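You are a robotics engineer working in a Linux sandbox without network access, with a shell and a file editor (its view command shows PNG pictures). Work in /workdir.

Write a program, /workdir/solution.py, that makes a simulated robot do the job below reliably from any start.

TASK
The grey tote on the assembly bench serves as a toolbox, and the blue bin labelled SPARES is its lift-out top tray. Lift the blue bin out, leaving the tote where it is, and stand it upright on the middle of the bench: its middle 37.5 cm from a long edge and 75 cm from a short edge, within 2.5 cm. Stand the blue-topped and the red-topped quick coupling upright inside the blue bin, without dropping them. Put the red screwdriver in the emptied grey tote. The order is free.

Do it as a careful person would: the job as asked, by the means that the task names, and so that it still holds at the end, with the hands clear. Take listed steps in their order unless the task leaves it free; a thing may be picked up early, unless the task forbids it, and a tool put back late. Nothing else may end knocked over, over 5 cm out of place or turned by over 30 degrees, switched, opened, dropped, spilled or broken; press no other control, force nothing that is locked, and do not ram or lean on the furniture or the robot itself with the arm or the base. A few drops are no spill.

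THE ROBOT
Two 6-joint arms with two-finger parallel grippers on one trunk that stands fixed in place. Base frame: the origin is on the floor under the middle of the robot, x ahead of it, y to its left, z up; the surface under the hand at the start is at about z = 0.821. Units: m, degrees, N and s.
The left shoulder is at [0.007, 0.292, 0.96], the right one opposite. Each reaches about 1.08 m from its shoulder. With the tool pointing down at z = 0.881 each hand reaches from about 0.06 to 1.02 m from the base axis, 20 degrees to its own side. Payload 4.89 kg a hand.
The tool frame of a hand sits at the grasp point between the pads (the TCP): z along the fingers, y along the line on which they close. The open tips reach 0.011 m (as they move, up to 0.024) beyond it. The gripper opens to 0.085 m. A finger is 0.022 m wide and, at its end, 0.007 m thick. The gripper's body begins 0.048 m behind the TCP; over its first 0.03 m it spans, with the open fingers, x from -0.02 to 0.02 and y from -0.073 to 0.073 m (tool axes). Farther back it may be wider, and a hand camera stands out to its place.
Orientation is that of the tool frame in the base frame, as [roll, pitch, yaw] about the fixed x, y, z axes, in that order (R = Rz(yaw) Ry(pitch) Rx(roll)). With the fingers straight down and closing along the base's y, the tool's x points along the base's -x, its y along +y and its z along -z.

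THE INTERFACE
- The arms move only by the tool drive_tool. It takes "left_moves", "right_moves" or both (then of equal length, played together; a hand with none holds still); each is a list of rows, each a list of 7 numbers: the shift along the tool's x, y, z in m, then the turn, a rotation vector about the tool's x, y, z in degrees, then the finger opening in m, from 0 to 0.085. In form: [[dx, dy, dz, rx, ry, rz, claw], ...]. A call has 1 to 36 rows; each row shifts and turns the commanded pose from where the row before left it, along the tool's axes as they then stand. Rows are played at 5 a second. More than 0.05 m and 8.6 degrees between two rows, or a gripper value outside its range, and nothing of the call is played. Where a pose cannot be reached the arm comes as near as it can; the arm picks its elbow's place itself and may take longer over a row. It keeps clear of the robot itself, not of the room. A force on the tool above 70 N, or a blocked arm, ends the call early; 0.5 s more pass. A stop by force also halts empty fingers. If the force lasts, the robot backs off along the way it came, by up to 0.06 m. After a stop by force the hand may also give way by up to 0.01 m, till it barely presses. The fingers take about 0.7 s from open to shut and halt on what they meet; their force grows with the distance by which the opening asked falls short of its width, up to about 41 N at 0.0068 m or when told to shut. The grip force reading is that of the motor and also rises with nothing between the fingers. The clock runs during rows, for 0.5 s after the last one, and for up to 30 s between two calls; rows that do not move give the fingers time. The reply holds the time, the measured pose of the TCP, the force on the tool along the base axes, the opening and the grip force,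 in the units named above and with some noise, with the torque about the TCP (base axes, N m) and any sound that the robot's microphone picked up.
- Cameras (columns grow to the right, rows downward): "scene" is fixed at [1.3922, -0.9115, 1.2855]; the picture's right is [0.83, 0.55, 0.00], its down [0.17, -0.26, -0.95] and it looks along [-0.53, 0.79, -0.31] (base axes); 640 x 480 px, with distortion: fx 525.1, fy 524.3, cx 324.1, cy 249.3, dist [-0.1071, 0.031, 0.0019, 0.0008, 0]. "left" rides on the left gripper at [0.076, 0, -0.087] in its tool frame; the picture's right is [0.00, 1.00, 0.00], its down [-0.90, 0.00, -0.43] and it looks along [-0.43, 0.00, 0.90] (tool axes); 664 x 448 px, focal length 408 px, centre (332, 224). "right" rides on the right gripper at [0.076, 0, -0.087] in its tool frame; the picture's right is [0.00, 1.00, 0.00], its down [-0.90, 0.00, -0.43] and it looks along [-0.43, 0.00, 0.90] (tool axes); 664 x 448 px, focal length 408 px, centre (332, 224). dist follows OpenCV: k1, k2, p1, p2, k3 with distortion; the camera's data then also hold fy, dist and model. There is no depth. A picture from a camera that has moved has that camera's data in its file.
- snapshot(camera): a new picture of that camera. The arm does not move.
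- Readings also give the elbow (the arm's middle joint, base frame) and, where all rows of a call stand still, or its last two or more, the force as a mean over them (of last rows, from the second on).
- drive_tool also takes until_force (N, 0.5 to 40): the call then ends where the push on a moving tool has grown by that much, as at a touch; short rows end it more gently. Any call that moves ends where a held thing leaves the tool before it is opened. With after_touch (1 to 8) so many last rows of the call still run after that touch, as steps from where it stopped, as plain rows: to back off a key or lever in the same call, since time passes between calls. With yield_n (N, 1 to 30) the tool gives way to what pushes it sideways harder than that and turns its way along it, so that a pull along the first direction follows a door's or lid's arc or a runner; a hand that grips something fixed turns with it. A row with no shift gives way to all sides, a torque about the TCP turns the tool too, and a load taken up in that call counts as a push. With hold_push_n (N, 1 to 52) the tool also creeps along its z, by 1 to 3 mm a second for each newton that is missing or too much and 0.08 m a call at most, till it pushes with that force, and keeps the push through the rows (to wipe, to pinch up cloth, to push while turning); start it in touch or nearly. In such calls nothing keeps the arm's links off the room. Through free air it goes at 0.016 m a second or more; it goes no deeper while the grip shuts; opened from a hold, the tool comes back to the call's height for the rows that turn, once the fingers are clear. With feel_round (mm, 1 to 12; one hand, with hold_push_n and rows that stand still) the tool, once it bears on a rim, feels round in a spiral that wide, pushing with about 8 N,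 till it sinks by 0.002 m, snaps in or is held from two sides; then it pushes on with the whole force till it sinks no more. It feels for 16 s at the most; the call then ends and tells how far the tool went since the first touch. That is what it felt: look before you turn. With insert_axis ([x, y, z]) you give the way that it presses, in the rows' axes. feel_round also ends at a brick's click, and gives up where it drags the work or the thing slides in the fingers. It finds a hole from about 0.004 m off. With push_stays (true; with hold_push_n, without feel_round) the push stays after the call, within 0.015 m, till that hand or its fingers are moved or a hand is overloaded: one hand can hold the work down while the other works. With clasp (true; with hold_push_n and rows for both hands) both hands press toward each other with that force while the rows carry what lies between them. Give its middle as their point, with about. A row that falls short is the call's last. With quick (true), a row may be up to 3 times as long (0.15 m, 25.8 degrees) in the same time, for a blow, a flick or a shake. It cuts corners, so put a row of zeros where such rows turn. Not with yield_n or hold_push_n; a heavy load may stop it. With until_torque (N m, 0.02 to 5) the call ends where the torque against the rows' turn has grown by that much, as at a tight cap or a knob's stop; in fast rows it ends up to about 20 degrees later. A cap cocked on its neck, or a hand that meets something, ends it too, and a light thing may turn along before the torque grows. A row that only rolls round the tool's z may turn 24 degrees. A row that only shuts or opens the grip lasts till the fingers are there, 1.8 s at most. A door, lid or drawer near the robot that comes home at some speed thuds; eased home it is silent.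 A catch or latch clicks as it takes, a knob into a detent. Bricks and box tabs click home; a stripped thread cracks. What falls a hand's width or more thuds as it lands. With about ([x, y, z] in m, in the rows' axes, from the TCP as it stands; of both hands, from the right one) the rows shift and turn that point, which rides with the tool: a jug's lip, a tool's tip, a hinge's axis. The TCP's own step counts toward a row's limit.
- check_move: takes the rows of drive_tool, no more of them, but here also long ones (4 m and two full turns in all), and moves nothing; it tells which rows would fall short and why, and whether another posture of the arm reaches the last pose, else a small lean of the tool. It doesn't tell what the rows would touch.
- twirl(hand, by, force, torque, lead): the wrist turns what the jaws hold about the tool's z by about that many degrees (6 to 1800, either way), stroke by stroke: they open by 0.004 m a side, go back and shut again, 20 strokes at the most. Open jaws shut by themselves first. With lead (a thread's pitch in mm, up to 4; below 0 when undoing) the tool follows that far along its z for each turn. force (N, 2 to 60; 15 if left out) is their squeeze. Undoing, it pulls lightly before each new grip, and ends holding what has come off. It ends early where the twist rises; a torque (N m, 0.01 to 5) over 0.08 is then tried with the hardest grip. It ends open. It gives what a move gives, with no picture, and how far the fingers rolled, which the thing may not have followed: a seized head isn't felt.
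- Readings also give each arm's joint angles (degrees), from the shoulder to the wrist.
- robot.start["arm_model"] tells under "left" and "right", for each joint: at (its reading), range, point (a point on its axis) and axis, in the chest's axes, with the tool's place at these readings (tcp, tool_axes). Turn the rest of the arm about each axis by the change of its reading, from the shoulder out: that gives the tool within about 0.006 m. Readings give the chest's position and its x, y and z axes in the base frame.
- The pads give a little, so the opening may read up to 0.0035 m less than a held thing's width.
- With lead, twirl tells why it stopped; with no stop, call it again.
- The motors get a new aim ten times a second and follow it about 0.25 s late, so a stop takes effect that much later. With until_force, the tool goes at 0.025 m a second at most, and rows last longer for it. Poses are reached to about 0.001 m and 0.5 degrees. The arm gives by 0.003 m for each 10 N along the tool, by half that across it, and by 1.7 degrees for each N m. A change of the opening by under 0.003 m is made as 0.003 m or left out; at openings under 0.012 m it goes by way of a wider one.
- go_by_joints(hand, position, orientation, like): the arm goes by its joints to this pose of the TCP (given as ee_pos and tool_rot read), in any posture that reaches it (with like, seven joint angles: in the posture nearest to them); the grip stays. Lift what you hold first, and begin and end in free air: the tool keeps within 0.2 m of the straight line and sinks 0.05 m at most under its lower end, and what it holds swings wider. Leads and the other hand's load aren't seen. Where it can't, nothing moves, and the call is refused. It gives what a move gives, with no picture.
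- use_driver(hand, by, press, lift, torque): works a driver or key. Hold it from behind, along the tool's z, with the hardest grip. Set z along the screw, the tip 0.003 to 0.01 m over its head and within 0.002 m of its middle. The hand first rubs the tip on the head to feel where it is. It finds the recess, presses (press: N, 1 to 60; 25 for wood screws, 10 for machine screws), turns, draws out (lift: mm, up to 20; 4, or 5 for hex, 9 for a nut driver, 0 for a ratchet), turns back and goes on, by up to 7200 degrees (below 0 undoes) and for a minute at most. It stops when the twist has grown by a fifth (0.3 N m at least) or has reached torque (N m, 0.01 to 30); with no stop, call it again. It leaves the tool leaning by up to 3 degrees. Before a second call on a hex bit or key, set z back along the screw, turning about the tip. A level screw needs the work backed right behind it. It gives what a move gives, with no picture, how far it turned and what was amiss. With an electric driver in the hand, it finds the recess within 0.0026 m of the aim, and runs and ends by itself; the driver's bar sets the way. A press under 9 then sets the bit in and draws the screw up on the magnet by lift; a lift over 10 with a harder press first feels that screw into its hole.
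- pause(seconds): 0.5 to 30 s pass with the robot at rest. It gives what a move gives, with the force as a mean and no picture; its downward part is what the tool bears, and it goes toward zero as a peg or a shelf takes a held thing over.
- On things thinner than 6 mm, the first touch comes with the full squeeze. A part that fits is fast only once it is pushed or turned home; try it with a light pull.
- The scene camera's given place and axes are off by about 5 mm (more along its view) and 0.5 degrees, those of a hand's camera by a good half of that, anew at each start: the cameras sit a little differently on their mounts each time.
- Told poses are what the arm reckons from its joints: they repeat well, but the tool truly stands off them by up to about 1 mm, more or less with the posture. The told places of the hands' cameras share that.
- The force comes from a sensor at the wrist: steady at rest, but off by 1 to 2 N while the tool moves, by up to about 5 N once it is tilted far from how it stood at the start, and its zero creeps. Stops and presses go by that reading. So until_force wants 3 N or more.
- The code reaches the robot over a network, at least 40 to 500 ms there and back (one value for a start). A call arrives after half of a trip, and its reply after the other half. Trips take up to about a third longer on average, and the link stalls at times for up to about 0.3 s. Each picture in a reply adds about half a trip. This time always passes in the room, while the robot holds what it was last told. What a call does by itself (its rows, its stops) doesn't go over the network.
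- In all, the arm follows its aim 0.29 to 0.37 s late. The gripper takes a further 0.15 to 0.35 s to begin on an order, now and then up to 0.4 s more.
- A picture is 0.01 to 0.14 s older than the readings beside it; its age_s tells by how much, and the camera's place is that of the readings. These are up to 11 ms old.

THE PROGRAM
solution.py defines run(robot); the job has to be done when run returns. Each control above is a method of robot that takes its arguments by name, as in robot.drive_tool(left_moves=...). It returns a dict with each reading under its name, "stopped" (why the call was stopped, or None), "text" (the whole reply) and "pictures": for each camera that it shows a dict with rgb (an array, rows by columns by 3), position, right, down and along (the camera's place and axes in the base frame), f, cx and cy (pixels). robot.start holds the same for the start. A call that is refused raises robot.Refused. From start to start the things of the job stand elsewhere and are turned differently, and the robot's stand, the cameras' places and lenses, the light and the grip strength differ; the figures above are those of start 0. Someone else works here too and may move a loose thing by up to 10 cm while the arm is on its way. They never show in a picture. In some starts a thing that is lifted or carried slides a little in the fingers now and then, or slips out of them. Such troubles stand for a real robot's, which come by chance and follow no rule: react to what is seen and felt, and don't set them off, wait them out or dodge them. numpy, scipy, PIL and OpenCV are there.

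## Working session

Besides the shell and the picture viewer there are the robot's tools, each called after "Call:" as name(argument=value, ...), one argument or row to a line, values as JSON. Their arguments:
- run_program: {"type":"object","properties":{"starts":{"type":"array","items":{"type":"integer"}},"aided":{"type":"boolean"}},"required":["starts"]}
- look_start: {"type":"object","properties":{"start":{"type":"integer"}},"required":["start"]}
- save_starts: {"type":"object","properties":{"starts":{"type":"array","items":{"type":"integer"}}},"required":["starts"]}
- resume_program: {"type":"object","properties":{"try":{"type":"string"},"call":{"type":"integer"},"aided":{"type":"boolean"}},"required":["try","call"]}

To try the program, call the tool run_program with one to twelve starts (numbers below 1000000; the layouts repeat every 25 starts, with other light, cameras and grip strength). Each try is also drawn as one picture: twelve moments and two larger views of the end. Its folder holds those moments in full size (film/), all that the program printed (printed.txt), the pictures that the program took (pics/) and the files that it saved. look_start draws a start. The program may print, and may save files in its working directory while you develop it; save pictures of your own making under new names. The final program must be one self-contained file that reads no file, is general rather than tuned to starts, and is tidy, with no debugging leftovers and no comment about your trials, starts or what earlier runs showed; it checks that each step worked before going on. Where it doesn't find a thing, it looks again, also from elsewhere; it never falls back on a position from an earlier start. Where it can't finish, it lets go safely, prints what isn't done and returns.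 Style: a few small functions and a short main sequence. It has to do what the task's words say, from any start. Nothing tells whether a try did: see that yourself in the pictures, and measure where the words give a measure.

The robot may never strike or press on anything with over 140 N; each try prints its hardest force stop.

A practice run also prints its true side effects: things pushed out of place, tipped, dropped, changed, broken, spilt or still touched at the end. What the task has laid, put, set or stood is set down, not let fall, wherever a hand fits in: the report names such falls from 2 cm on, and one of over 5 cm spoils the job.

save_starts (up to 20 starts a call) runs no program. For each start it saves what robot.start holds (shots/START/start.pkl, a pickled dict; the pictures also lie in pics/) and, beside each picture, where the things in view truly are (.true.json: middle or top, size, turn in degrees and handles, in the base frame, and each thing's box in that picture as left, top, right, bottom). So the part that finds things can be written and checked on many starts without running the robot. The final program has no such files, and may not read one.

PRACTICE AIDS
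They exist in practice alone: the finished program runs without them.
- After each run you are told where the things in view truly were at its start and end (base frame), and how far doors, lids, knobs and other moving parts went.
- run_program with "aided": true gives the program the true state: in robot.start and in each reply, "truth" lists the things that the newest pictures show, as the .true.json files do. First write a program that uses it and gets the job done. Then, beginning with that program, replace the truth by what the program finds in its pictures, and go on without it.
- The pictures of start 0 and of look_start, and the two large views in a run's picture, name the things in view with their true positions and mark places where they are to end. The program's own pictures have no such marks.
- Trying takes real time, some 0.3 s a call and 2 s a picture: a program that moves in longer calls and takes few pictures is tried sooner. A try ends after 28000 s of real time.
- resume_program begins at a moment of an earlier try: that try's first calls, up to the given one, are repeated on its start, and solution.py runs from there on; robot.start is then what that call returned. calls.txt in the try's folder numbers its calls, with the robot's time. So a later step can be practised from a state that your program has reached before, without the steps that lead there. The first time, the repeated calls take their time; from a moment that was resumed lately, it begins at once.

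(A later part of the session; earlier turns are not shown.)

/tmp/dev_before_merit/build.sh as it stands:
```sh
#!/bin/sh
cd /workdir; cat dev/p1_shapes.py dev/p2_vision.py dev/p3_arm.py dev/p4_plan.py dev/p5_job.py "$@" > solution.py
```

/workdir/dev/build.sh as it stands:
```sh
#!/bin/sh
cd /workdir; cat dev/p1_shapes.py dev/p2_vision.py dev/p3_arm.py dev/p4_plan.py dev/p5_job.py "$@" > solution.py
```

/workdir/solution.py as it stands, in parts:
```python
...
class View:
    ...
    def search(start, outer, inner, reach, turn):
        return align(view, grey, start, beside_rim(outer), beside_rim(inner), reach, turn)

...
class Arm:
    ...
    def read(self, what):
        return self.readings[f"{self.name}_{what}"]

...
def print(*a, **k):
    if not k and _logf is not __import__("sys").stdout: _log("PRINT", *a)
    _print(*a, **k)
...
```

Call:
run_program(
  starts=[51,61,64,77,57,50,53,59,63,54,56,62],
)

```text
start 51: the program ran to its end; ended at 367 s after 125 calls; force stops 0; side effects: none; picture: runs/018_start51/film.png
truly, at the start (base frame, m): picking bin middle [0.884, -0.291, 0.882], turned 0.0 degrees; left assembly bench top [0.975, 0.0, 0.822], turned 0.0 degrees; quick coupling middle [0.786, 0.371, 0.853], turned -72.0 degrees; quick coupling middle [0.802, 0.055, 0.853], turned -156.0 degrees; insulated screwdriver middle [0.736, 0.072, 0.836], turned -96.0 degrees
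truly, at the end (base frame, m): picking bin middle [0.975, 0.004, 0.879], turned -28.0 degrees; quick coupling middle [0.973, 0.022, 0.856], turned -96.0 degrees; quick coupling middle [0.958, -0.049, 0.856], turned -153.0 degrees; insulated screwdriver middle [0.887, -0.305, 0.839], turned -165.0 degrees; kit 4417 bin top [0.884, -0.296, 0.825], turned 0.0 degrees
truly, parts that move: top pedestal drawer slides from 0 (shut) to 450 (open) mm: 0 at the start, 0 to 0 on the way, 0 at the end
Trouble: the blue coupling is not where it was.
The job is done.

start 61: the program ran to its end; ended at 333 s after 127 calls; force stops 0; side effects: none; picture: runs/018_start61/film.png
truly, at the start (base frame, m): picking bin middle [0.88, -0.241, 0.882], turned 0.0 degrees; left assembly bench top [0.975, 0.05, 0.822], turned 0.0 degrees; quick coupling middle [0.787, 0.424, 0.853], turned 19.0 degrees; spares bin in trolley slot 12 top [0.88, -0.242, 0.828], turned 0.0 degrees; quick coupling middle [0.85, 0.237, 0.853], turned 46.0 degrees; insulated screwdriver middle [0.71, 0.023, 0.836], turned -121.0 degrees; kit 4417 bin top [0.88, -0.246, 0.825], turned 0.0 degrees
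truly, at the end (base frame, m): picking bin middle [0.976, 0.048, 0.879], turned -25.0 degrees; quick coupling middle [0.969, 0.057, 0.856], turned 8.0 degrees; quick coupling middle [0.954, -0.004, 0.856], turned 51.0 degrees; insulated screwdriver middle [0.882, -0.255, 0.839], turned -165.0 degrees; kit 4417 bin top [0.88, -0.246, 0.825], turned 0.0 degrees
Trouble: the blue coupling is not where it was.
The job is done.

start 64: the program ran to its end; ended at 306 s after 127 calls; force stops 0; side effects: none; picture: runs/018_start64/film.png
truly, at the start (base frame, m): picking bin middle [0.903, -0.291, 0.882], turned 0.0 degrees; left assembly bench top [0.925, 0.0, 0.822], turned 0.0 degrees; quick coupling middle [0.802, 0.083, 0.853], turned 155.0 degrees; spares bin in trolley slot 12 top [0.903, -0.292, 0.828], turned 0.0 degrees; quick coupling middle [1.077, 0.135, 0.853], turned -92.0 degrees; insulated screwdriver middle [0.722, -0.08, 0.836], turned -31.0 degrees; kit 4417 bin top [0.903, -0.296, 0.825], turned 0.0 degrees
truly, at the end (base frame, m): picking bin middle [0.926, 0.007, 0.879], turned -25.0 degrees; left assembly bench top [0.925, 0.0, 0.822], turned 0.0 degrees; quick coupling middle [0.918, 0.013, 0.856], turned 158.0 degrees; spares bin in trolley slot 12 top [0.926, 0.006, 0.825], turned -25.0 degrees; quick coupling middle [0.913, -0.047, 0.856], turned -104.0 degrees; insulated screwdriver middle [0.903, -0.286, 0.839], turned -15.0 degrees; kit 4417 bin top [0.903, -0.296, 0.825], turned 0.0 degrees
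The job is done.

start 77: the program ran to its end; ended at 281 s after 107 calls; force stops 0; side effects: none; picture: runs/018_start77/film.png
truly, at the start (base frame, m): picking bin middle [0.925, -0.241, 0.882], turned 0.0 degrees; left assembly bench top [0.925, 0.05, 0.822], turned 0.0 degrees; quick coupling middle [0.675, 0.339, 0.853], turned 9.0 degrees; spares bin in trolley slot 12 top [0.925, -0.242, 0.828], turned 0.0 degrees; quick coupling middle [0.713, 0.441, 0.853], turned 74.0 degrees; insulated screwdriver middle [0.679, 0.191, 0.836], turned -82.0 degrees; kit 4417 bin top [0.925, -0.246, 0.825], turned 0.0 degrees
truly, at the end (base frame, m): picking bin middle [0.925, 0.051, 0.879], turned -25.0 degrees; left assembly bench top [0.925, 0.05, 0.822], turned 0.0 degrees; quick coupling middle [0.919, 0.061, 0.856], turned -7.0 degrees; spares bin in trolley slot 12 top [0.925, 0.05, 0.825], turned -25.0 degrees; quick coupling middle [0.926, 0.005, 0.856], turned 38.0 degrees; insulated screwdriver middle [0.928, -0.255, 0.839], turned -165.0 degrees; kit 4417 bin top [0.925, -0.246, 0.825], turned 0.0 degrees
The job is done.

start 57: the program ran to its end; ended at 272 s after 108 calls; force stops 0; side effects: none; picture: runs/018_start57/film.png
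truly, at the start (base frame, m): picking bin middle [0.845, -0.241, 0.882], turned 0.0 degrees; left assembly bench top [0.925, 0.05, 0.822], turned 0.0 degrees; quick coupling middle [0.778, 0.195, 0.853], turned 111.0 degrees; spares bin in trolley slot 12 top [0.845, -0.242, 0.828], turned 0.0 degrees; quick coupling middle [0.693, 0.427, 0.853], turned 173.0 degrees; insulated screwdriver middle [0.648, 0.255, 0.836], turned 66.0 degrees; kit 4417 bin top [0.845, -0.246, 0.825], turned 0.0 degrees
truly, at the end (base frame, m): picking bin middle [0.926, 0.054, 0.879], turned -25.0 degrees; left assembly bench top [0.925, 0.05, 0.822], turned 0.0 degrees; quick coupling middle [0.919, 0.061, 0.856], turned 106.0 degrees; spares bin in trolley slot 12 top [0.926, 0.053, 0.825], turned -25.0 degrees; quick coupling middle [0.911, -0.002, 0.856], turned 140.0 degrees; insulated screwdriver middle [0.848, -0.253, 0.839], turned 14.0 degrees; kit 4417 bin top [0.845, -0.246, 0.825], turned 0.0 degrees
The job is done.

start 50: the program ran to its end; ended at 274 s after 107 calls; force stops 0; side effects: none; picture: runs/018_start50/film.png
truly, at the start (base frame, m): picking bin middle [0.875, -0.367, 0.882], turned 0.0 degrees; left assembly bench top [0.925, 0.0, 0.822], turned 0.0 degrees; quick coupling middle [0.665, 0.288, 0.853], turned -77.0 degrees; quick coupling middle [0.777, 0.331, 0.853], turned -61.0 degrees; insulated screwdriver middle [0.732, 0.073, 0.836], turned -5.0 degrees
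truly, at the end (base frame, m): picking bin middle [0.925, 0.006, 0.879], turned -25.0 degrees; left assembly bench top [0.925, 0.0, 0.822], turned 0.0 degrees; quick coupling middle [0.919, 0.015, 0.856], turned -93.0 degrees; spares bin in trolley slot 12 top [0.925, 0.005, 0.825], turned -25.0 degrees; quick coupling middle [0.912, -0.047, 0.856], turned -95.0 degrees; insulated screwdriver middle [0.878, -0.362, 0.839], turned -15.0 degrees; kit 4417 bin top [0.875, -0.372, 0.825], turned 0.0 degrees
The job is done.

start 53: the program ran to its end; ended at 295 s after 108 calls; force stops 0; side effects: none; picture: runs/018_start53/film.png
truly, at the start (base frame, m): picking bin middle [0.875, -0.326, 0.882], turned 0.0 degrees; left assembly bench top [0.925, 0.0, 0.822], turned 0.0 degrees; quick coupling middle [0.744, 0.192, 0.853], turned -153.0 degrees; quick coupling middle [0.802, -0.001, 0.853], turned 150.0 degrees; insulated screwdriver middle [0.653, -0.175, 0.836], turned -88.0 degrees
truly, at the end (base frame, m): picking bin middle [0.925, 0.003, 0.879], turned -25.0 degrees; quick coupling middle [0.918, 0.011, 0.856], turned -157.0 degrees; quick coupling middle [0.91, -0.052, 0.856], turned 125.0 degrees; insulated screwdriver middle [0.874, -0.34, 0.839], turned -165.0 degrees; kit 4417 bin top [0.875, -0.331, 0.825], turned 0.0 degrees
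truly, parts that move: top pedestal drawer slides from 0 (shut) to 450 (open) mm: 0 at the start, 0 to 0 on the way, 0 at the end
The job is done.

start 59: the program ran to its end; ended at 259 s after 107 calls; force stops 0; side effects: none; picture: runs/018_start59/film.png
truly, at the start (base frame, m): picking bin middle [0.875, -0.241, 0.882], turned 0.0 degrees; left assembly bench top [0.925, 0.1, 0.822], turned 0.0 degrees; quick coupling middle [0.695, 0.431, 0.853], turned -138.0 degrees; spares bin in trolley slot 12 top [0.875, -0.242, 0.828], turned 0.0 degrees; quick coupling middle [0.787, 0.465, 0.853], turned 177.0 degrees; insulated screwdriver middle [0.686, 0.152, 0.836], turned -139.0 degrees; kit 4417 bin top [0.875, -0.246, 0.825], turned 0.0 degrees
truly, at the end (base frame, m): picking bin middle [0.924, 0.106, 0.879], turned -25.0 degrees; quick coupling middle [0.917, 0.115, 0.856], turned -164.0 degrees; quick coupling middle [0.924, 0.058, 0.856], turned 143.0 degrees; insulated screwdriver middle [0.874, -0.238, 0.839], turned -165.0 degrees; kit 4417 bin top [0.875, -0.246, 0.825], turned 0.0 degrees
The job is done.

start 63: the program ran to its end; ended at 266 s after 103 calls; force stops 0; side effects: none; picture: runs/018_start63/film.png
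truly, at the start (base frame, m): picking bin middle [0.937, -0.291, 0.882], turned 0.0 degrees; left assembly bench top [0.925, 0.0, 0.822], turned 0.0 degrees; quick coupling middle [0.841, 0.21, 0.853], turned 174.0 degrees; spares bin in trolley slot 12 top [0.937, -0.292, 0.828], turned 0.0 degrees; quick coupling middle [0.753, 0.384, 0.853], turned 1.0 degrees; insulated screwdriver middle [0.652, -0.055, 0.836], turned -80.0 degrees; kit 4417 bin top [0.937, -0.296, 0.825], turned 0.0 degrees
truly, at the end (base frame, m): picking bin middle [0.924, 0.004, 0.879], turned -25.0 degrees; left assembly bench top [0.925, 0.0, 0.822], turned 0.0 degrees; quick coupling middle [0.917, 0.013, 0.856], turned 168.0 degrees; spares bin in trolley slot 12 top [0.924, 0.003, 0.825], turned -25.0 degrees; quick coupling middle [0.91, -0.05, 0.856], turned -34.0 degrees; insulated screwdriver middle [0.939, -0.285, 0.839], turned -15.0 degrees; kit 4417 bin top [0.937, -0.296, 0.825], turned 0.0 degrees
The job is done.

start 54: the program ran to its end; ended at 263 s after 103 calls; force stops 0; side effects: none; picture: runs/018_start54/film.png
truly, at the start (base frame, m): picking bin middle [0.931, -0.241, 0.882], turned 0.0 degrees; left assembly bench top [0.925, 0.05, 0.822], turned 0.0 degrees; quick coupling middle [0.734, 0.326, 0.853], turned 38.0 degrees; spares bin in trolley slot 12 top [0.931, -0.242, 0.828], turned 0.0 degrees; quick coupling middle [1.032, 0.303, 0.853], turned -163.0 degrees; insulated screwdriver middle [0.678, -0.104, 0.836], turned 91.0 degrees
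truly, at the end (base frame, m): picking bin middle [0.925, 0.052, 0.879], turned -25.0 degrees; left assembly bench top [0.925, 0.05, 0.822], turned 0.0 degrees; quick coupling middle [0.918, 0.058, 0.856], turned 23.0 degrees; spares bin in trolley slot 12 top [0.925, 0.051, 0.825], turned -25.0 degrees; quick coupling middle [0.933, -0.002, 0.856], turned 173.0 degrees; insulated screwdriver middle [0.933, -0.255, 0.839], turned 15.0 degrees; kit 4417 bin top [0.931, -0.246, 0.825], turned 0.0 degrees
The job is done.

start 56: the program ran to its end; ended at 303 s after 107 calls; force stops 0; side effects: none; picture: runs/018_start56/film.png
truly, at the start (base frame, m): picking bin middle [0.875, -0.28, 0.882], turned 0.0 degrees; left assembly bench top [0.925, 0.1, 0.822], turned 0.0 degrees; quick coupling middle [0.842, 0.346, 0.853], turned 130.0 degrees; spares bin in trolley slot 12 top [0.875, -0.281, 0.828], turned 0.0 degrees; quick coupling middle [0.927, 0.259, 0.853], turned -62.0 degrees; insulated screwdriver middle [0.71, 0.208, 0.836], turned -28.0 degrees; kit 4417 bin top [0.875, -0.285, 0.825], turned 0.0 degrees
truly, at the end (base frame, m): picking bin middle [0.926, 0.101, 0.879], turned -25.0 degrees; quick coupling middle [0.92, 0.11, 0.856], turned 117.0 degrees; quick coupling middle [0.913, 0.048, 0.856], turned -57.0 degrees; insulated screwdriver middle [0.877, -0.276, 0.839], turned -15.0 degrees; kit 4417 bin top [0.875, -0.285, 0.825], turned 0.0 degrees
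The job is done.

start 62: the program ran to its end; ended at 285 s after 107 calls; force stops 0; side effects: none; picture: runs/018_start62/film.png
truly, at the start (base frame, m): picking bin middle [0.875, -0.31, 0.882], turned 0.0 degrees; left assembly bench top [0.925, 0.05, 0.822], turned 0.0 degrees; quick coupling middle [0.93, 0.242, 0.853], turned -179.0 degrees; spares bin in trolley slot 12 top [0.875, -0.311, 0.828], turned 0.0 degrees; quick coupling middle [0.796, 0.158, 0.853], turned 44.0 degrees; insulated screwdriver middle [0.591, 0.064, 0.834], turned 108.0 degrees; kit 4417 bin top [0.875, -0.315, 0.825], turned 0.0 degrees
truly, at the end (base frame, m): picking bin middle [0.928, 0.054, 0.879], turned -25.0 degrees; left assembly bench top [0.925, 0.05, 0.822], turned 0.0 degrees; quick coupling middle [0.921, 0.062, 0.856], turned -173.0 degrees; spares bin in trolley slot 12 top [0.927, 0.053, 0.825], turned -25.0 degrees; quick coupling middle [0.915, 0.0, 0.856], turned 30.0 degrees; insulated screwdriver middle [0.879, -0.326, 0.839], turned 14.0 degrees; kit 4417 bin top [0.875, -0.315, 0.825], turned 0.0 degrees
The job is done.
```

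View /workdir/runs/018_start51/film.png

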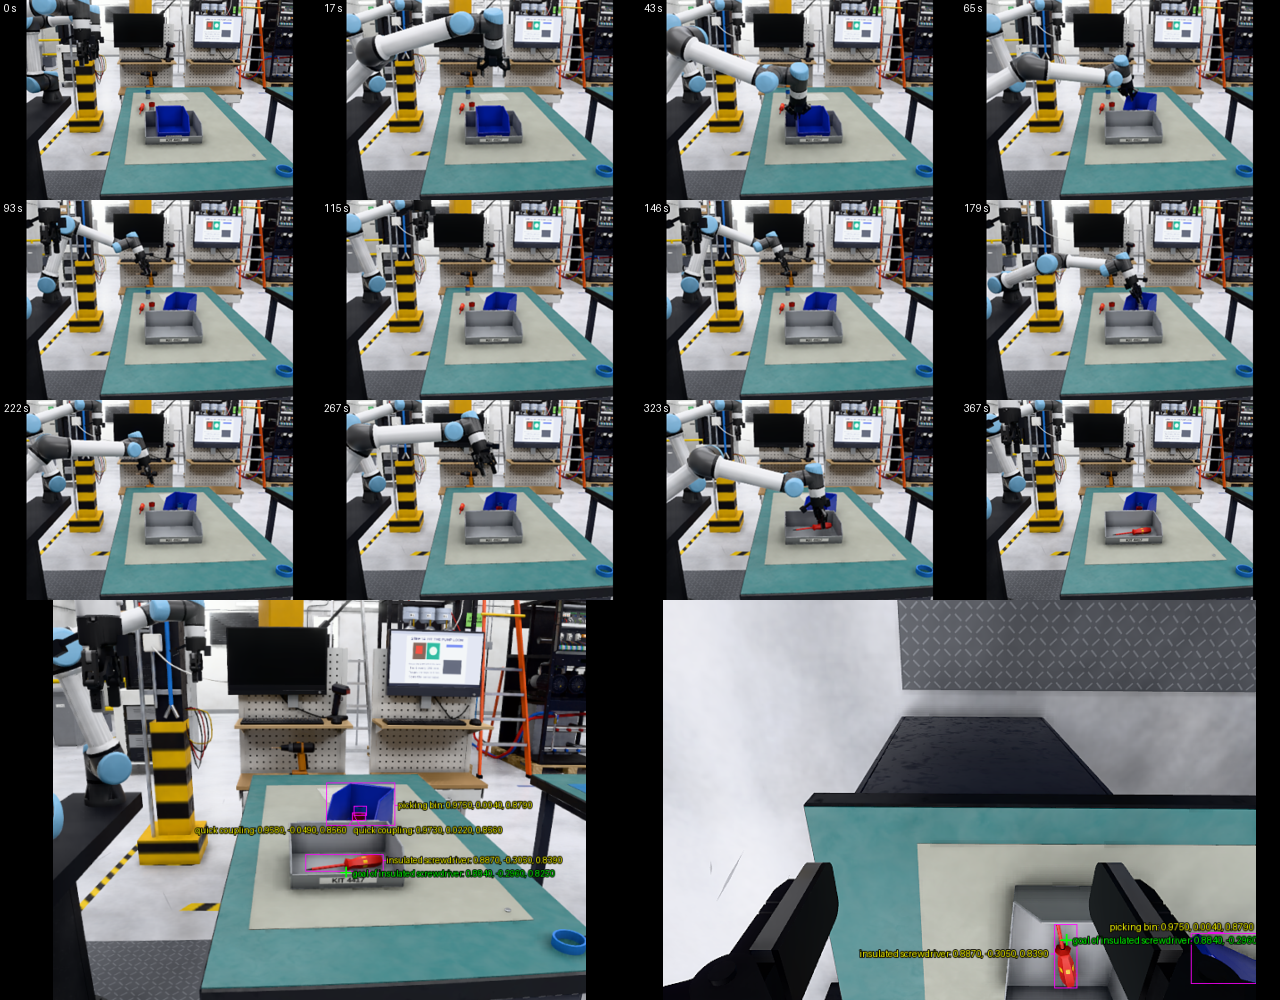

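```bash
cd /workdir && cat dev/slides.py | head -40; grep -h "INHAND" runs/018_*/log.txt | awk '{print $2, $3, $4, $5}' | sed 's/>.*//' | sort | uniq -c | sort -k2,2 -k4,5 | head -80; grep -h -i "thud\|click\|heard" runs/018_*/log.txt | head
```

```text
import glob,re,sys
for r in sorted(sys.argv[1:]):
    L=open(r+'/log.txt').read().split('\n')
    out=[]
    for i,l in enumerate(L):
        m=re.search(r'INHAND (.*) iou (\S+)>(\S+) shift \[(.*)\] turn (\S+) torque',l)
        if m: out.append(f"{m[1][:1]}{float(m[2])*100:.0f}/{float(m[5]):.0f}")
        elif 'NONE' in l: out.append('NONE')
        m=re.search(r'rows(\d+) .*stopped in row (\d+)',l)
        if m: out.append(f"[{int(m[1])-int(m[2])}]")
    print(r[9:],' '.join(out))
      6 bin iou 0.97
     12 bin iou 0.98
     15 bin iou 0.99
      3 bin iou 1.00
      1 blue coupling iou 0.84
      1 blue coupling iou 0.86
      3 blue coupling iou 0.88
      2 blue coupling iou 0.89
      4 blue coupling iou 0.90
      3 blue coupling iou 0.91
      4 blue coupling iou 0.92
      5 blue coupling iou 0.93
      3 blue coupling iou 0.94
      1 blue coupling iou 0.95
      6 blue coupling iou 0.96
      3 blue coupling iou 0.97
      1 red coupling iou 0.83
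      1 red coupling iou 0.86
      4 red coupling iou 0.87
      5 red coupling iou 0.90
      3 red coupling iou 0.91
      5 red coupling iou 0.92
      5 red coupling iou 0.93
      4 red coupling iou 0.94
      5 red coupling iou 0.95
      6 red coupling iou 0.96
      1 screwdriver iou 0.84
      1 screwdriver iou 0.85
      1 screwdriver iou 0.87
      1 screwdriver iou 0.88
      2 screwdriver iou 0.89
      1 screwdriver iou 0.90
      3 screwdriver iou 0.91
      1 screwdriver iou 0.92
      3 screwdriver iou 0.93
      5 screwdriver iou 0.94
      9 screwdriver iou 0.95
      7 screwdriver iou 0.96
      1 screwdriver iou 0.98
```

```bash
cd /workdir && dev/build.sh && wc -l solution.py && awk 'length>100{print FILENAME": "FNR": "length}' solution.py; python -m pyflakes solution.py 2>&1 | head; python - <<'E'
import ast,re,collections
src=open('/workdir/solution.py').read()
t=ast.parse(src)
defs=[]
for n in ast.walk(t):
    if isinstance(n,(ast.FunctionDef,ast.ClassDef)): defs.append(n.name)
for n in t.body:
    if isinstance(n,ast.Assign):
        for tg in n.targets:
            for m in ast.walk(tg):
                if isinstance(m,ast.Name): defs.append(m.id)
    if isinstance(n,(ast.Import,ast.ImportFrom)):
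        defs+= [a.asname or a.name for a in n.names]
for d in defs:
    if len(re.findall(r'\b'+d+r'\b',src))<2: print('unused',d)
# longest functions
L=sorted(((n.end_lineno-n.lineno+1,n.name) for n in ast.walk(t) if isinstance(n,ast.FunctionDef)),reverse=True)
print(L[:8], len(L))
print([l for l in src.splitlines() if re.search(r'open\(|truth|_log|start \d|trial|debug|pickle|time\.',l)])
E
tail -25 solution.py; grep -n -B3 "^# " solution.py | sed -n 1,80p
```

```text
972 solution.py
python3.13: No module named pyflakes
unused run
[(25, 'match'), (21, 'find_bench'), (21, 'choose'), (18, 'survey'), (16, 'run'), (16, 'put'), (16, 'fit_outline'), (16, 'course')] 107
[]
            if attempt:
                cell.survey()
            return step(cell, *arguments)
        except cell.faults as trouble:
            print(f"Trouble: {trouble}.")
            with suppress(*cell.faults):
                let_go(cell)


def run(robot):
    cell = Cell(robot)
    persist(cell, Cell.survey)
    for _ in range(ROUNDS):
        persist(cell, lift_bin_out)
        if in_place(cell, "bin"):
            for name in COUPLINGS:
                persist(cell, load_coupling, name)
            persist(cell, stow_screwdriver)
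        persist(cell, Cell.survey)
        undone = [name for name in LOOSE if not in_place(cell, name)]
        if not undone:
            break
    with suppress(*cell.faults):
        cell.arm.park()
    print("Not in place: " + ", ".join(undone) if undone else "The job is done.")
29-TIGHT, ENOUGH = 0.004, 0.018    # the least gap round the hand, and the most that counts
30-GOOD_SCORE = 0.012              # a move rated lower is made in two stages
31-TRIES, ROUNDS = 4, 3
32:# Places from which a hand camera overlooks the bench: x, y, lean.
33-LOOKOUTS = [(0.58, 0.42, 0), (0.58, -0.31, 0), (0.62, -0.05, -12), (0.66, 0.25, -20),
34-            (0.62, 0.55, -12), (0.66, -0.45, -20), (0.48, 0.1, 0)]
35:# Colours: lowest hue, highest hue, least saturation.
--
44-    """A step did not work; the robot has to look again."""
45-
46-
47:# Geometry
--
89-    return vectors / np.linalg.norm(vectors, axis=-1, keepdims=True)
90-
91-
92:# Shapes
--
151-    return pinch(x, 0, height, heading, lean, 0.013)
152-
153-
154:# outline: the convex parts that have its colour; solid: points on its surface;
155:# grips: tool poses in its own frame; width: between the pads; opening: of the fingers round it;
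156:# least_share: of a patch that its outline must cover; rests: how it can rest on a level.
--
196-LOOSE = ("bin", "screwdriver", *COUPLINGS)
197-
198-
199:# Seeing
--
406-                       key=lambda found: found[1])
407-    return frame if score > 0.45 else None
408-
409:# Moving
--
547-        return View(picture, self.mount_error, self.pose, width)
548-
549-
550:# Choosing grips and places
--
640-    return best
641-
642-
643:# What the robot knows
--
757-                self.look_again_or_forget(name)
758-
759-
760:# Places
--
809-    return now is not None and (later is None or later.score < min(GOOD_SCORE, now.score))
810-
811-
812:# Picking and placing
--
911-        arm.rise(arm.pose)
912-
913-
914:# The job
```

```bash
cd /workdir && printf '\n' >> dev/p2_vision.py && dev/build.sh && sed -n 405,413p solution.py && python -c "import ast;ast.parse(open('solution.py').read())" && md5sum solution.py && cp solution.py dev/final_v1.py
```

```text
    frame, score = max((search(start, 0.001, -0.006, 0.02, 5) for start in starts),
                       key=lambda found: found[1])
    return frame if score > 0.45 else None


# Moving

class Arm:
    """One arm: its reach, its moves and its camera."""
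3e72e0e656dc110ee5d5b3a6af01a44b  solution.py
```

Call:
run_program(
  starts=[15,16,17,18,19,20,21,22,23,24],
  aided=false,
)

```text
start 15: the program ran to its end; ended at 401 s after 159 calls; force stops 0; side effects: none; picture: runs/019_start15/film.png
truly, at the start (base frame, m): picking bin middle [0.903, -0.291, 0.882], turned 0.0 degrees; left assembly bench top [0.925, 0.0, 0.822], turned 0.0 degrees; quick coupling middle [0.815, 0.154, 0.853], turned 35.0 degrees; spares bin in trolley slot 12 top [0.903, -0.292, 0.828], turned 0.0 degrees; quick coupling middle [0.898, 0.152, 0.853], turned -179.0 degrees; insulated screwdriver middle [0.731, -0.079, 0.836], turned -138.0 degrees
truly, at the end (base frame, m): picking bin middle [0.924, 0.005, 0.879], turned -25.0 degrees; quick coupling middle [0.917, 0.013, 0.856], turned 29.0 degrees; spares bin in trolley slot 12 top [0.924, 0.004, 0.825], turned -25.0 degrees; quick coupling middle [0.935, -0.04, 0.856], turned 171.0 degrees; insulated screwdriver middle [0.902, -0.308, 0.839], turned -165.0 degrees; kit 4417 bin top [0.903, -0.296, 0.825], turned 0.0 degrees
Trouble: the red coupling is not where it was.
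The job is done.

start 16: the program ran to its end; ended at 330 s after 121 calls; force stops 0; side effects: none; picture: runs/019_start16/film.png
truly, at the start (base frame, m): picking bin middle [0.875, -0.346, 0.882], turned 0.0 degrees; left assembly bench top [0.925, 0.05, 0.822], turned 0.0 degrees; quick coupling middle [0.743, -0.013, 0.853], turned -79.0 degrees; spares bin in trolley slot 12 top [0.875, -0.347, 0.828], turned 0.0 degrees; quick coupling middle [0.779, 0.105, 0.853], turned -76.0 degrees; insulated screwdriver middle [0.667, -0.115, 0.836], turned -160.0 degrees; kit 4417 bin top [0.875, -0.351, 0.825], turned 0.0 degrees; picking bin middle [0.875, -0.35, 0.867], turned 0.0 degrees
truly, at the end (base frame, m): picking bin middle [0.927, 0.054, 0.879], turned -25.0 degrees; left assembly bench top [0.925, 0.05, 0.822], turned 0.0 degrees; quick coupling middle [0.921, 0.062, 0.856], turned -65.0 degrees; spares bin in trolley slot 12 top [0.926, 0.053, 0.825], turned -25.0 degrees; quick coupling middle [0.935, 0.001, 0.856], turned -64.0 degrees; insulated screwdriver middle [0.874, -0.361, 0.839], turned 180.0 degrees; kit 4417 bin top [0.875, -0.351, 0.825], turned 0.0 degrees
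Trouble: the red coupling has moved.
The job is done.

start 17: the program ran to its end; ended at 357 s after 123 calls; force stops 0; side effects: none; picture: runs/019_start17/film.png
truly, at the start (base frame, m): picking bin middle [0.875, -0.346, 0.882], turned 0.0 degrees; left assembly bench top [0.925, 0.0, 0.822], turned 0.0 degrees; quick coupling middle [0.654, 0.289, 0.853], turned -142.0 degrees; quick coupling middle [0.817, 0.103, 0.853], turned -158.0 degrees; insulated screwdriver middle [0.635, 0.079, 0.836], turned 16.0 degrees
truly, at the end (base frame, m): picking bin middle [0.924, 0.006, 0.879], turned -25.0 degrees; quick coupling middle [0.918, 0.014, 0.856], turned -158.0 degrees; quick coupling middle [0.91, -0.048, 0.856], turned -164.0 degrees; insulated screwdriver middle [0.877, -0.339, 0.839], turned -15.0 degrees; kit 4417 bin top [0.875, -0.351, 0.825], turned 0.0 degrees
Trouble: the red coupling is not where it was.
The job is done.

start 18: the program ran to its end; ended at 271 s after 107 calls; force stops 0; side effects: none; picture: runs/019_start18/film.png
truly, at the start (base frame, m): picking bin middle [0.919, -0.191, 0.882], turned 0.0 degrees; left assembly bench top [0.925, 0.1, 0.822], turned 0.0 degrees; quick coupling middle [0.768, 0.508, 0.853], turned 157.0 degrees; spares bin in trolley slot 12 top [0.919, -0.192, 0.828], turned 0.0 degrees; quick coupling middle [0.973, 0.279, 0.853], turned 30.0 degrees; insulated screwdriver middle [0.589, 0.248, 0.834], turned -92.0 degrees; kit 4417 bin top [0.919, -0.196, 0.825], turned 0.0 degrees
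truly, at the end (base frame, m): picking bin middle [0.924, 0.099, 0.879], turned -25.0 degrees; quick coupling middle [0.916, 0.105, 0.856], turned 130.0 degrees; quick coupling middle [0.907, 0.044, 0.856], turned 24.0 degrees; insulated screwdriver middle [0.921, -0.205, 0.839], turned -164.0 degrees; kit 4417 bin top [0.919, -0.196, 0.825], turned 0.0 degrees
The job is done.

start 19: the program ran to its end; ended at 341 s after 125 calls; force stops 0; side effects: none; picture: runs/019_start19/film.png
truly, at the start (base frame, m): picking bin middle [0.875, -0.362, 0.882], turned 0.0 degrees; left assembly bench top [0.925, 0.0, 0.822], turned 0.0 degrees; quick coupling middle [0.708, 0.34, 0.853], turned -150.0 degrees; spares bin in trolley slot 12 top [0.875, -0.363, 0.828], turned 0.0 degrees; quick coupling middle [0.898, 0.145, 0.853], turned 12.0 degrees; insulated screwdriver middle [0.671, -0.029, 0.836], turned 160.0 degrees; kit 4417 bin top [0.875, -0.367, 0.825], turned 0.0 degrees
truly, at the end (base frame, m): picking bin middle [0.927, 0.009, 0.879], turned -25.0 degrees; left assembly bench top [0.925, 0.0, 0.822], turned 0.0 degrees; quick coupling middle [0.919, 0.016, 0.856], turned -163.0 degrees; spares bin in trolley slot 12 top [0.927, 0.008, 0.825], turned -25.0 degrees; quick coupling middle [0.912, -0.045, 0.856], turned -3.0 degrees; insulated screwdriver middle [0.872, -0.376, 0.839], turned 165.0 degrees; kit 4417 bin top [0.875, -0.367, 0.825], turned 0.0 degrees
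The job is done.

start 20: the program ran to its end; ended at 325 s after 119 calls; force stops 0; side effects: none; picture: runs/019_start20/film.png
truly, at the start (base frame, m): picking bin middle [0.915, -0.241, 0.882], turned 0.0 degrees; left assembly bench top [0.925, 0.05, 0.822], turned 0.0 degrees; quick coupling middle [0.754, 0.452, 0.853], turned 9.0 degrees; spares bin in trolley slot 12 top [0.915, -0.242, 0.828], turned 0.0 degrees; quick coupling middle [0.851, 0.231, 0.853], turned -102.0 degrees; insulated screwdriver middle [0.675, -0.006, 0.836], turned -6.0 degrees; kit 4417 bin top [0.915, -0.246, 0.825], turned 0.0 degrees; picking bin middle [0.915, -0.245, 0.867], turned 0.0 degrees
truly, at the end (base frame, m): picking bin middle [0.924, 0.054, 0.879], turned -25.0 degrees; left assembly bench top [0.925, 0.05, 0.822], turned 0.0 degrees; quick coupling middle [0.917, 0.063, 0.856], turned -37.0 degrees; spares bin in trolley slot 12 top [0.924, 0.053, 0.825], turned -25.0 degrees; quick coupling middle [0.91, 0.0, 0.856], turned -117.0 degrees; insulated screwdriver middle [0.918, -0.235, 0.839], turned -15.0 degrees; kit 4417 bin top [0.915, -0.246, 0.825], turned 0.0 degrees
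truly, parts that move: top pedestal drawer slides from 0 (shut) to 450 (open) mm: 0 at the start, 0 to 0 on the way, 0 at the end
Trouble: the blue coupling is not where it was.
The job is done.

start 21: the program ran to its end; ended at 292 s after 103 calls; force stops 0; side effects: none; picture: runs/019_start21/film.png
truly, at the start (base frame, m): picking bin middle [0.875, -0.256, 0.882], turned 0.0 degrees; left assembly bench top [0.925, 0.1, 0.822], turned 0.0 degrees; quick coupling middle [0.921, 0.319, 0.853], turned 172.0 degrees; spares bin in trolley slot 12 top [0.875, -0.257, 0.828], turned 0.0 degrees; quick coupling middle [0.801, 0.197, 0.853], turned -12.0 degrees; insulated screwdriver middle [0.618, -0.01, 0.834], turned -45.0 degrees; kit 4417 bin top [0.875, -0.261, 0.825], turned 0.0 degrees
truly, at the end (base frame, m): picking bin middle [0.925, 0.101, 0.879], turned -25.0 degrees; left assembly bench top [0.925, 0.1, 0.822], turned 0.0 degrees; quick coupling middle [0.916, 0.107, 0.856], turned 158.0 degrees; spares bin in trolley slot 12 top [0.924, 0.1, 0.825], turned -25.0 degrees; quick coupling middle [0.909, 0.046, 0.856], turned -17.0 degrees; insulated screwdriver middle [0.876, -0.251, 0.839], turned -14.0 degrees; kit 4417 bin top [0.875, -0.261, 0.825], turned 0.0 degrees
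The job is done.

start 22: the program ran to its end; ended at 266 s after 105 calls; force stops 0; side effects: none; picture: runs/019_start22/film.png
truly, at the start (base frame, m): picking bin middle [0.925, -0.369, 0.882], turned 0.0 degrees; left assembly bench top [0.975, 0.0, 0.822], turned 0.0 degrees; quick coupling middle [0.737, 0.059, 0.853], turned 36.0 degrees; spares bin in trolley slot 12 top [0.925, -0.37, 0.828], turned 0.0 degrees; quick coupling middle [0.775, 0.31, 0.853], turned -176.0 degrees; insulated screwdriver middle [0.786, -0.18, 0.836], turned 16.0 degrees; kit 4417 bin top [0.925, -0.374, 0.825], turned 0.0 degrees
truly, at the end (base frame, m): picking bin middle [0.977, 0.008, 0.879], turned -28.0 degrees; quick coupling middle [0.973, 0.023, 0.856], turned 49.0 degrees; quick coupling middle [0.95, -0.043, 0.856], turned -173.0 degrees; insulated screwdriver middle [0.925, -0.385, 0.839], turned 0.0 degrees; kit 4417 bin top [0.925, -0.374, 0.825], turned 0.0 degrees
The job is done.

start 23: the program ran to its end; ended at 311 s after 107 calls; force stops 0; side effects: none; picture: runs/019_start23/film.png
truly, at the start (base frame, m): picking bin middle [0.837, -0.241, 0.882], turned 0.0 degrees; left assembly bench top [0.925, 0.05, 0.822], turned 0.0 degrees; quick coupling middle [0.872, 0.227, 0.853], turned 83.0 degrees; spares bin in trolley slot 12 top [0.837, -0.242, 0.828], turned 0.0 degrees; quick coupling middle [0.683, 0.336, 0.853], turned -9.0 degrees; insulated screwdriver middle [0.688, 0.177, 0.836], turned 15.0 degrees; kit 4417 bin top [0.837, -0.246, 0.825], turned 0.0 degrees; picking bin middle [0.837, -0.245, 0.867], turned 0.0 degrees
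truly, at the end (base frame, m): picking bin middle [0.927, 0.055, 0.879], turned -25.0 degrees; left assembly bench top [0.925, 0.05, 0.822], turned 0.0 degrees; quick coupling middle [0.919, 0.063, 0.856], turned 78.0 degrees; spares bin in trolley slot 12 top [0.926, 0.054, 0.825], turned -25.0 degrees; quick coupling middle [0.925, 0.005, 0.856], turned -35.0 degrees; insulated screwdriver middle [0.841, -0.235, 0.839], turned -15.0 degrees; kit 4417 bin top [0.837, -0.246, 0.825], turned 0.0 degrees
The job is done.

start 24: the program ran to its end; ended at 297 s after 107 calls; force stops 0; side effects: none; picture: runs/019_start24/film.png
truly, at the start (base frame, m): picking bin middle [0.875, -0.316, 0.882], turned 0.0 degrees; left assembly bench top [0.925, 0.05, 0.822], turned 0.0 degrees; quick coupling middle [0.712, 0.266, 0.853], turned -170.0 degrees; spares bin in trolley slot 12 top [0.875, -0.317, 0.828], turned 0.0 degrees; quick coupling middle [0.792, 0.253, 0.853], turned -154.0 degrees; insulated screwdriver middle [0.674, 0.101, 0.836], turned 24.0 degrees; kit 4417 bin top [0.875, -0.321, 0.825], turned 0.0 degrees
truly, at the end (base frame, m): picking bin middle [0.926, 0.05, 0.879], turned -25.0 degrees; left assembly bench top [0.925, 0.05, 0.822], turned 0.0 degrees; quick coupling middle [0.919, 0.059, 0.856], turned 177.0 degrees; spares bin in trolley slot 12 top [0.925, 0.049, 0.825], turned -25.0 degrees; quick coupling middle [0.926, 0.001, 0.856], turned -169.0 degrees; insulated screwdriver middle [0.878, -0.332, 0.839], turned -15.0 degrees; kit 4417 bin top [0.875, -0.321, 0.825], turned 0.0 degrees
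The job is done.
```

```bash
cd /workdir && md5sum solution.py dev/final_v1.py && ls runs/019_start15 runs/019_start15/film && ls runs/019_start15/pics | head -8 && head -20 runs/019_start15/calls.txt | cut -c1-160
python - <<'E'
import numpy as np, glob
from PIL import Image, ImageDraw
# start: bench, bin, bin yaw, two couplings, screwdriver, its yaw, tote
R={15:((.925,0),(.924,.005),-25,(.917,.013),(.935,-.04),(.902,-.308),-165,(.903,-.296)),
16:((.925,.05),(.927,.054),-25,(.921,.062),(.935,.001),(.874,-.361),180,(.875,-.351)),
17:((.925,0),(.924,.006),-25,(.918,.014),(.91,-.048),(.877,-.339),-15,(.875,-.351)),
18:((.925,.1),(.924,.099),-25,(.916,.105),(.907,.044),(.921,-.205),-164,(.919,-.196)),
19:((.925,0),(.927,.009),-25,(.919,.016),(.912,-.045),(.872,-.376),165,(.875,-.367)),
20:((.925,.05),(.924,.054),-25,(.917,.063),(.91,0),(.918,-.235),-15,(.915,-.246)),
21:((.925,.1),(.925,.101),-25,(.916,.107),(.909,.046),(.876,-.251),-14,(.875,-.261)),
22:((.975,0),(.977,.008),-28,(.973,.023),(.95,-.043),(.925,-.385),0,(.925,-.374)),
23:((.925,.05),(.927,.055),-25,(.919,.063),(.925,.005),(.841,-.235),-15,(.837,-.246)),
24:((.925,.05),(.926,.05),-25,(.919,.059),(.926,.001),(.878,-.332),-15,(.875,-.321))}
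for s,(be,b,yaw,c1,c2,sd,sy,t) in R.items():
    a=np.radians(yaw); M=np.array([[np.cos(a),np.sin(a)],[-np.sin(a),np.cos(a)]])
    loc=[(M@(np.array(c)-b)*1000).round() for c in (c1,c2)]
    print(s,'bin off %.1f mm'%(1000*np.linalg.norm(np.subtract(b,be))),'couplings in bin axes',*loc,'screwdriver from tote middle',(np.subtract(sd,t)*1000).round())
W=Image.new('RGB',(5*380,2*330))
for i,s in enumerate(R):
    im=Image.open(f'runs/019_start{s}/film.png').convert('RGB').crop((170,670,550,1000))
    ImageDraw.Draw(im).text((4,4),str(s),fill=(255,0,0))
    W.paste(im,(380*(i%5),330*(i//5)))
W.save('dev/final_ends.png')
E
```

```text
3e72e0e656dc110ee5d5b3a6af01a44b  solution.py
3e72e0e656dc110ee5d5b3a6af01a44b  dev/final_v1.py
runs/019_start15:
calls.txt
film
film.png
pics
printed.txt
solution.py

runs/019_start15/film:
00_0s.png
01_23s.png
02_48s.png
03_73s.png
04_99s.png
05_124s.png
06_162s.png
07_193s.png
08_245s.png
09_301s.png
10_357s.png
11_401s.png
000_left.json
000_left.png
000_right.json
000_right.png
000_scene.json
000_scene.png
003_left.json
003_left.png
1 2.0 s drive_tool
2 4.5 s drive_tool
3 4.6 s snapshot
4 6.5 s drive_tool
5 8.6 s drive_tool
6 8.7 s snapshot
7 15.4 s drive_tool
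8 15.5 s snapshot
9 23.2 s drive_tool
10 27.6 s drive_tool
11 27.6 s snapshot
12 32.6 s drive_tool
13 37.0 s drive_tool
14 37.1 s snapshot
15 40.4 s drive_tool
16 45.0 s drive_tool
17 45.1 s snapshot
18 48.3 s drive_tool
19 50.3 s drive_tool
20 50.4 s snapshot
15 bin off 5.1 mm couplings in bin axes [-10.   4.] [ 29. -36.] screwdriver from tote middle [ -1. -12.]
16 bin off 4.5 mm couplings in bin axes [-9.  5.] [ 30. -45.] screwdriver from tote middle [ -1. -10.]
17 bin off 6.1 mm couplings in bin axes [-9.  5.] [ 10. -55.] screwdriver from tote middle [ 2. 12.]
18 bin off 1.4 mm couplings in bin axes [-10.   2.] [  8. -57.] screwdriver from tote middle [ 2. -9.]
19 bin off 9.2 mm couplings in bin axes [-10.   3.] [  9. -55.] screwdriver from tote middle [-3. -9.]
20 bin off 4.1 mm couplings in bin axes [-10.   5.] [ 10. -55.] screwdriver from tote middle [ 3. 11.]
21 bin off 1.0 mm couplings in bin axes [-11.   2.] [  9. -57.] screwdriver from tote middle [ 1. 10.]
22 bin off 8.2 mm couplings in bin axes [-11.  11.] [  0. -58.] screwdriver from tote middle [  0. -11.]
23 bin off 5.4 mm couplings in bin axes [-11.   4.] [ 19. -46.] screwdriver from tote middle [ 4. 11.]
24 bin off 1.0 mm couplings in bin axes [-10.   5.] [ 21. -44.] screwdriver from tote middle [  3. -11.]
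```

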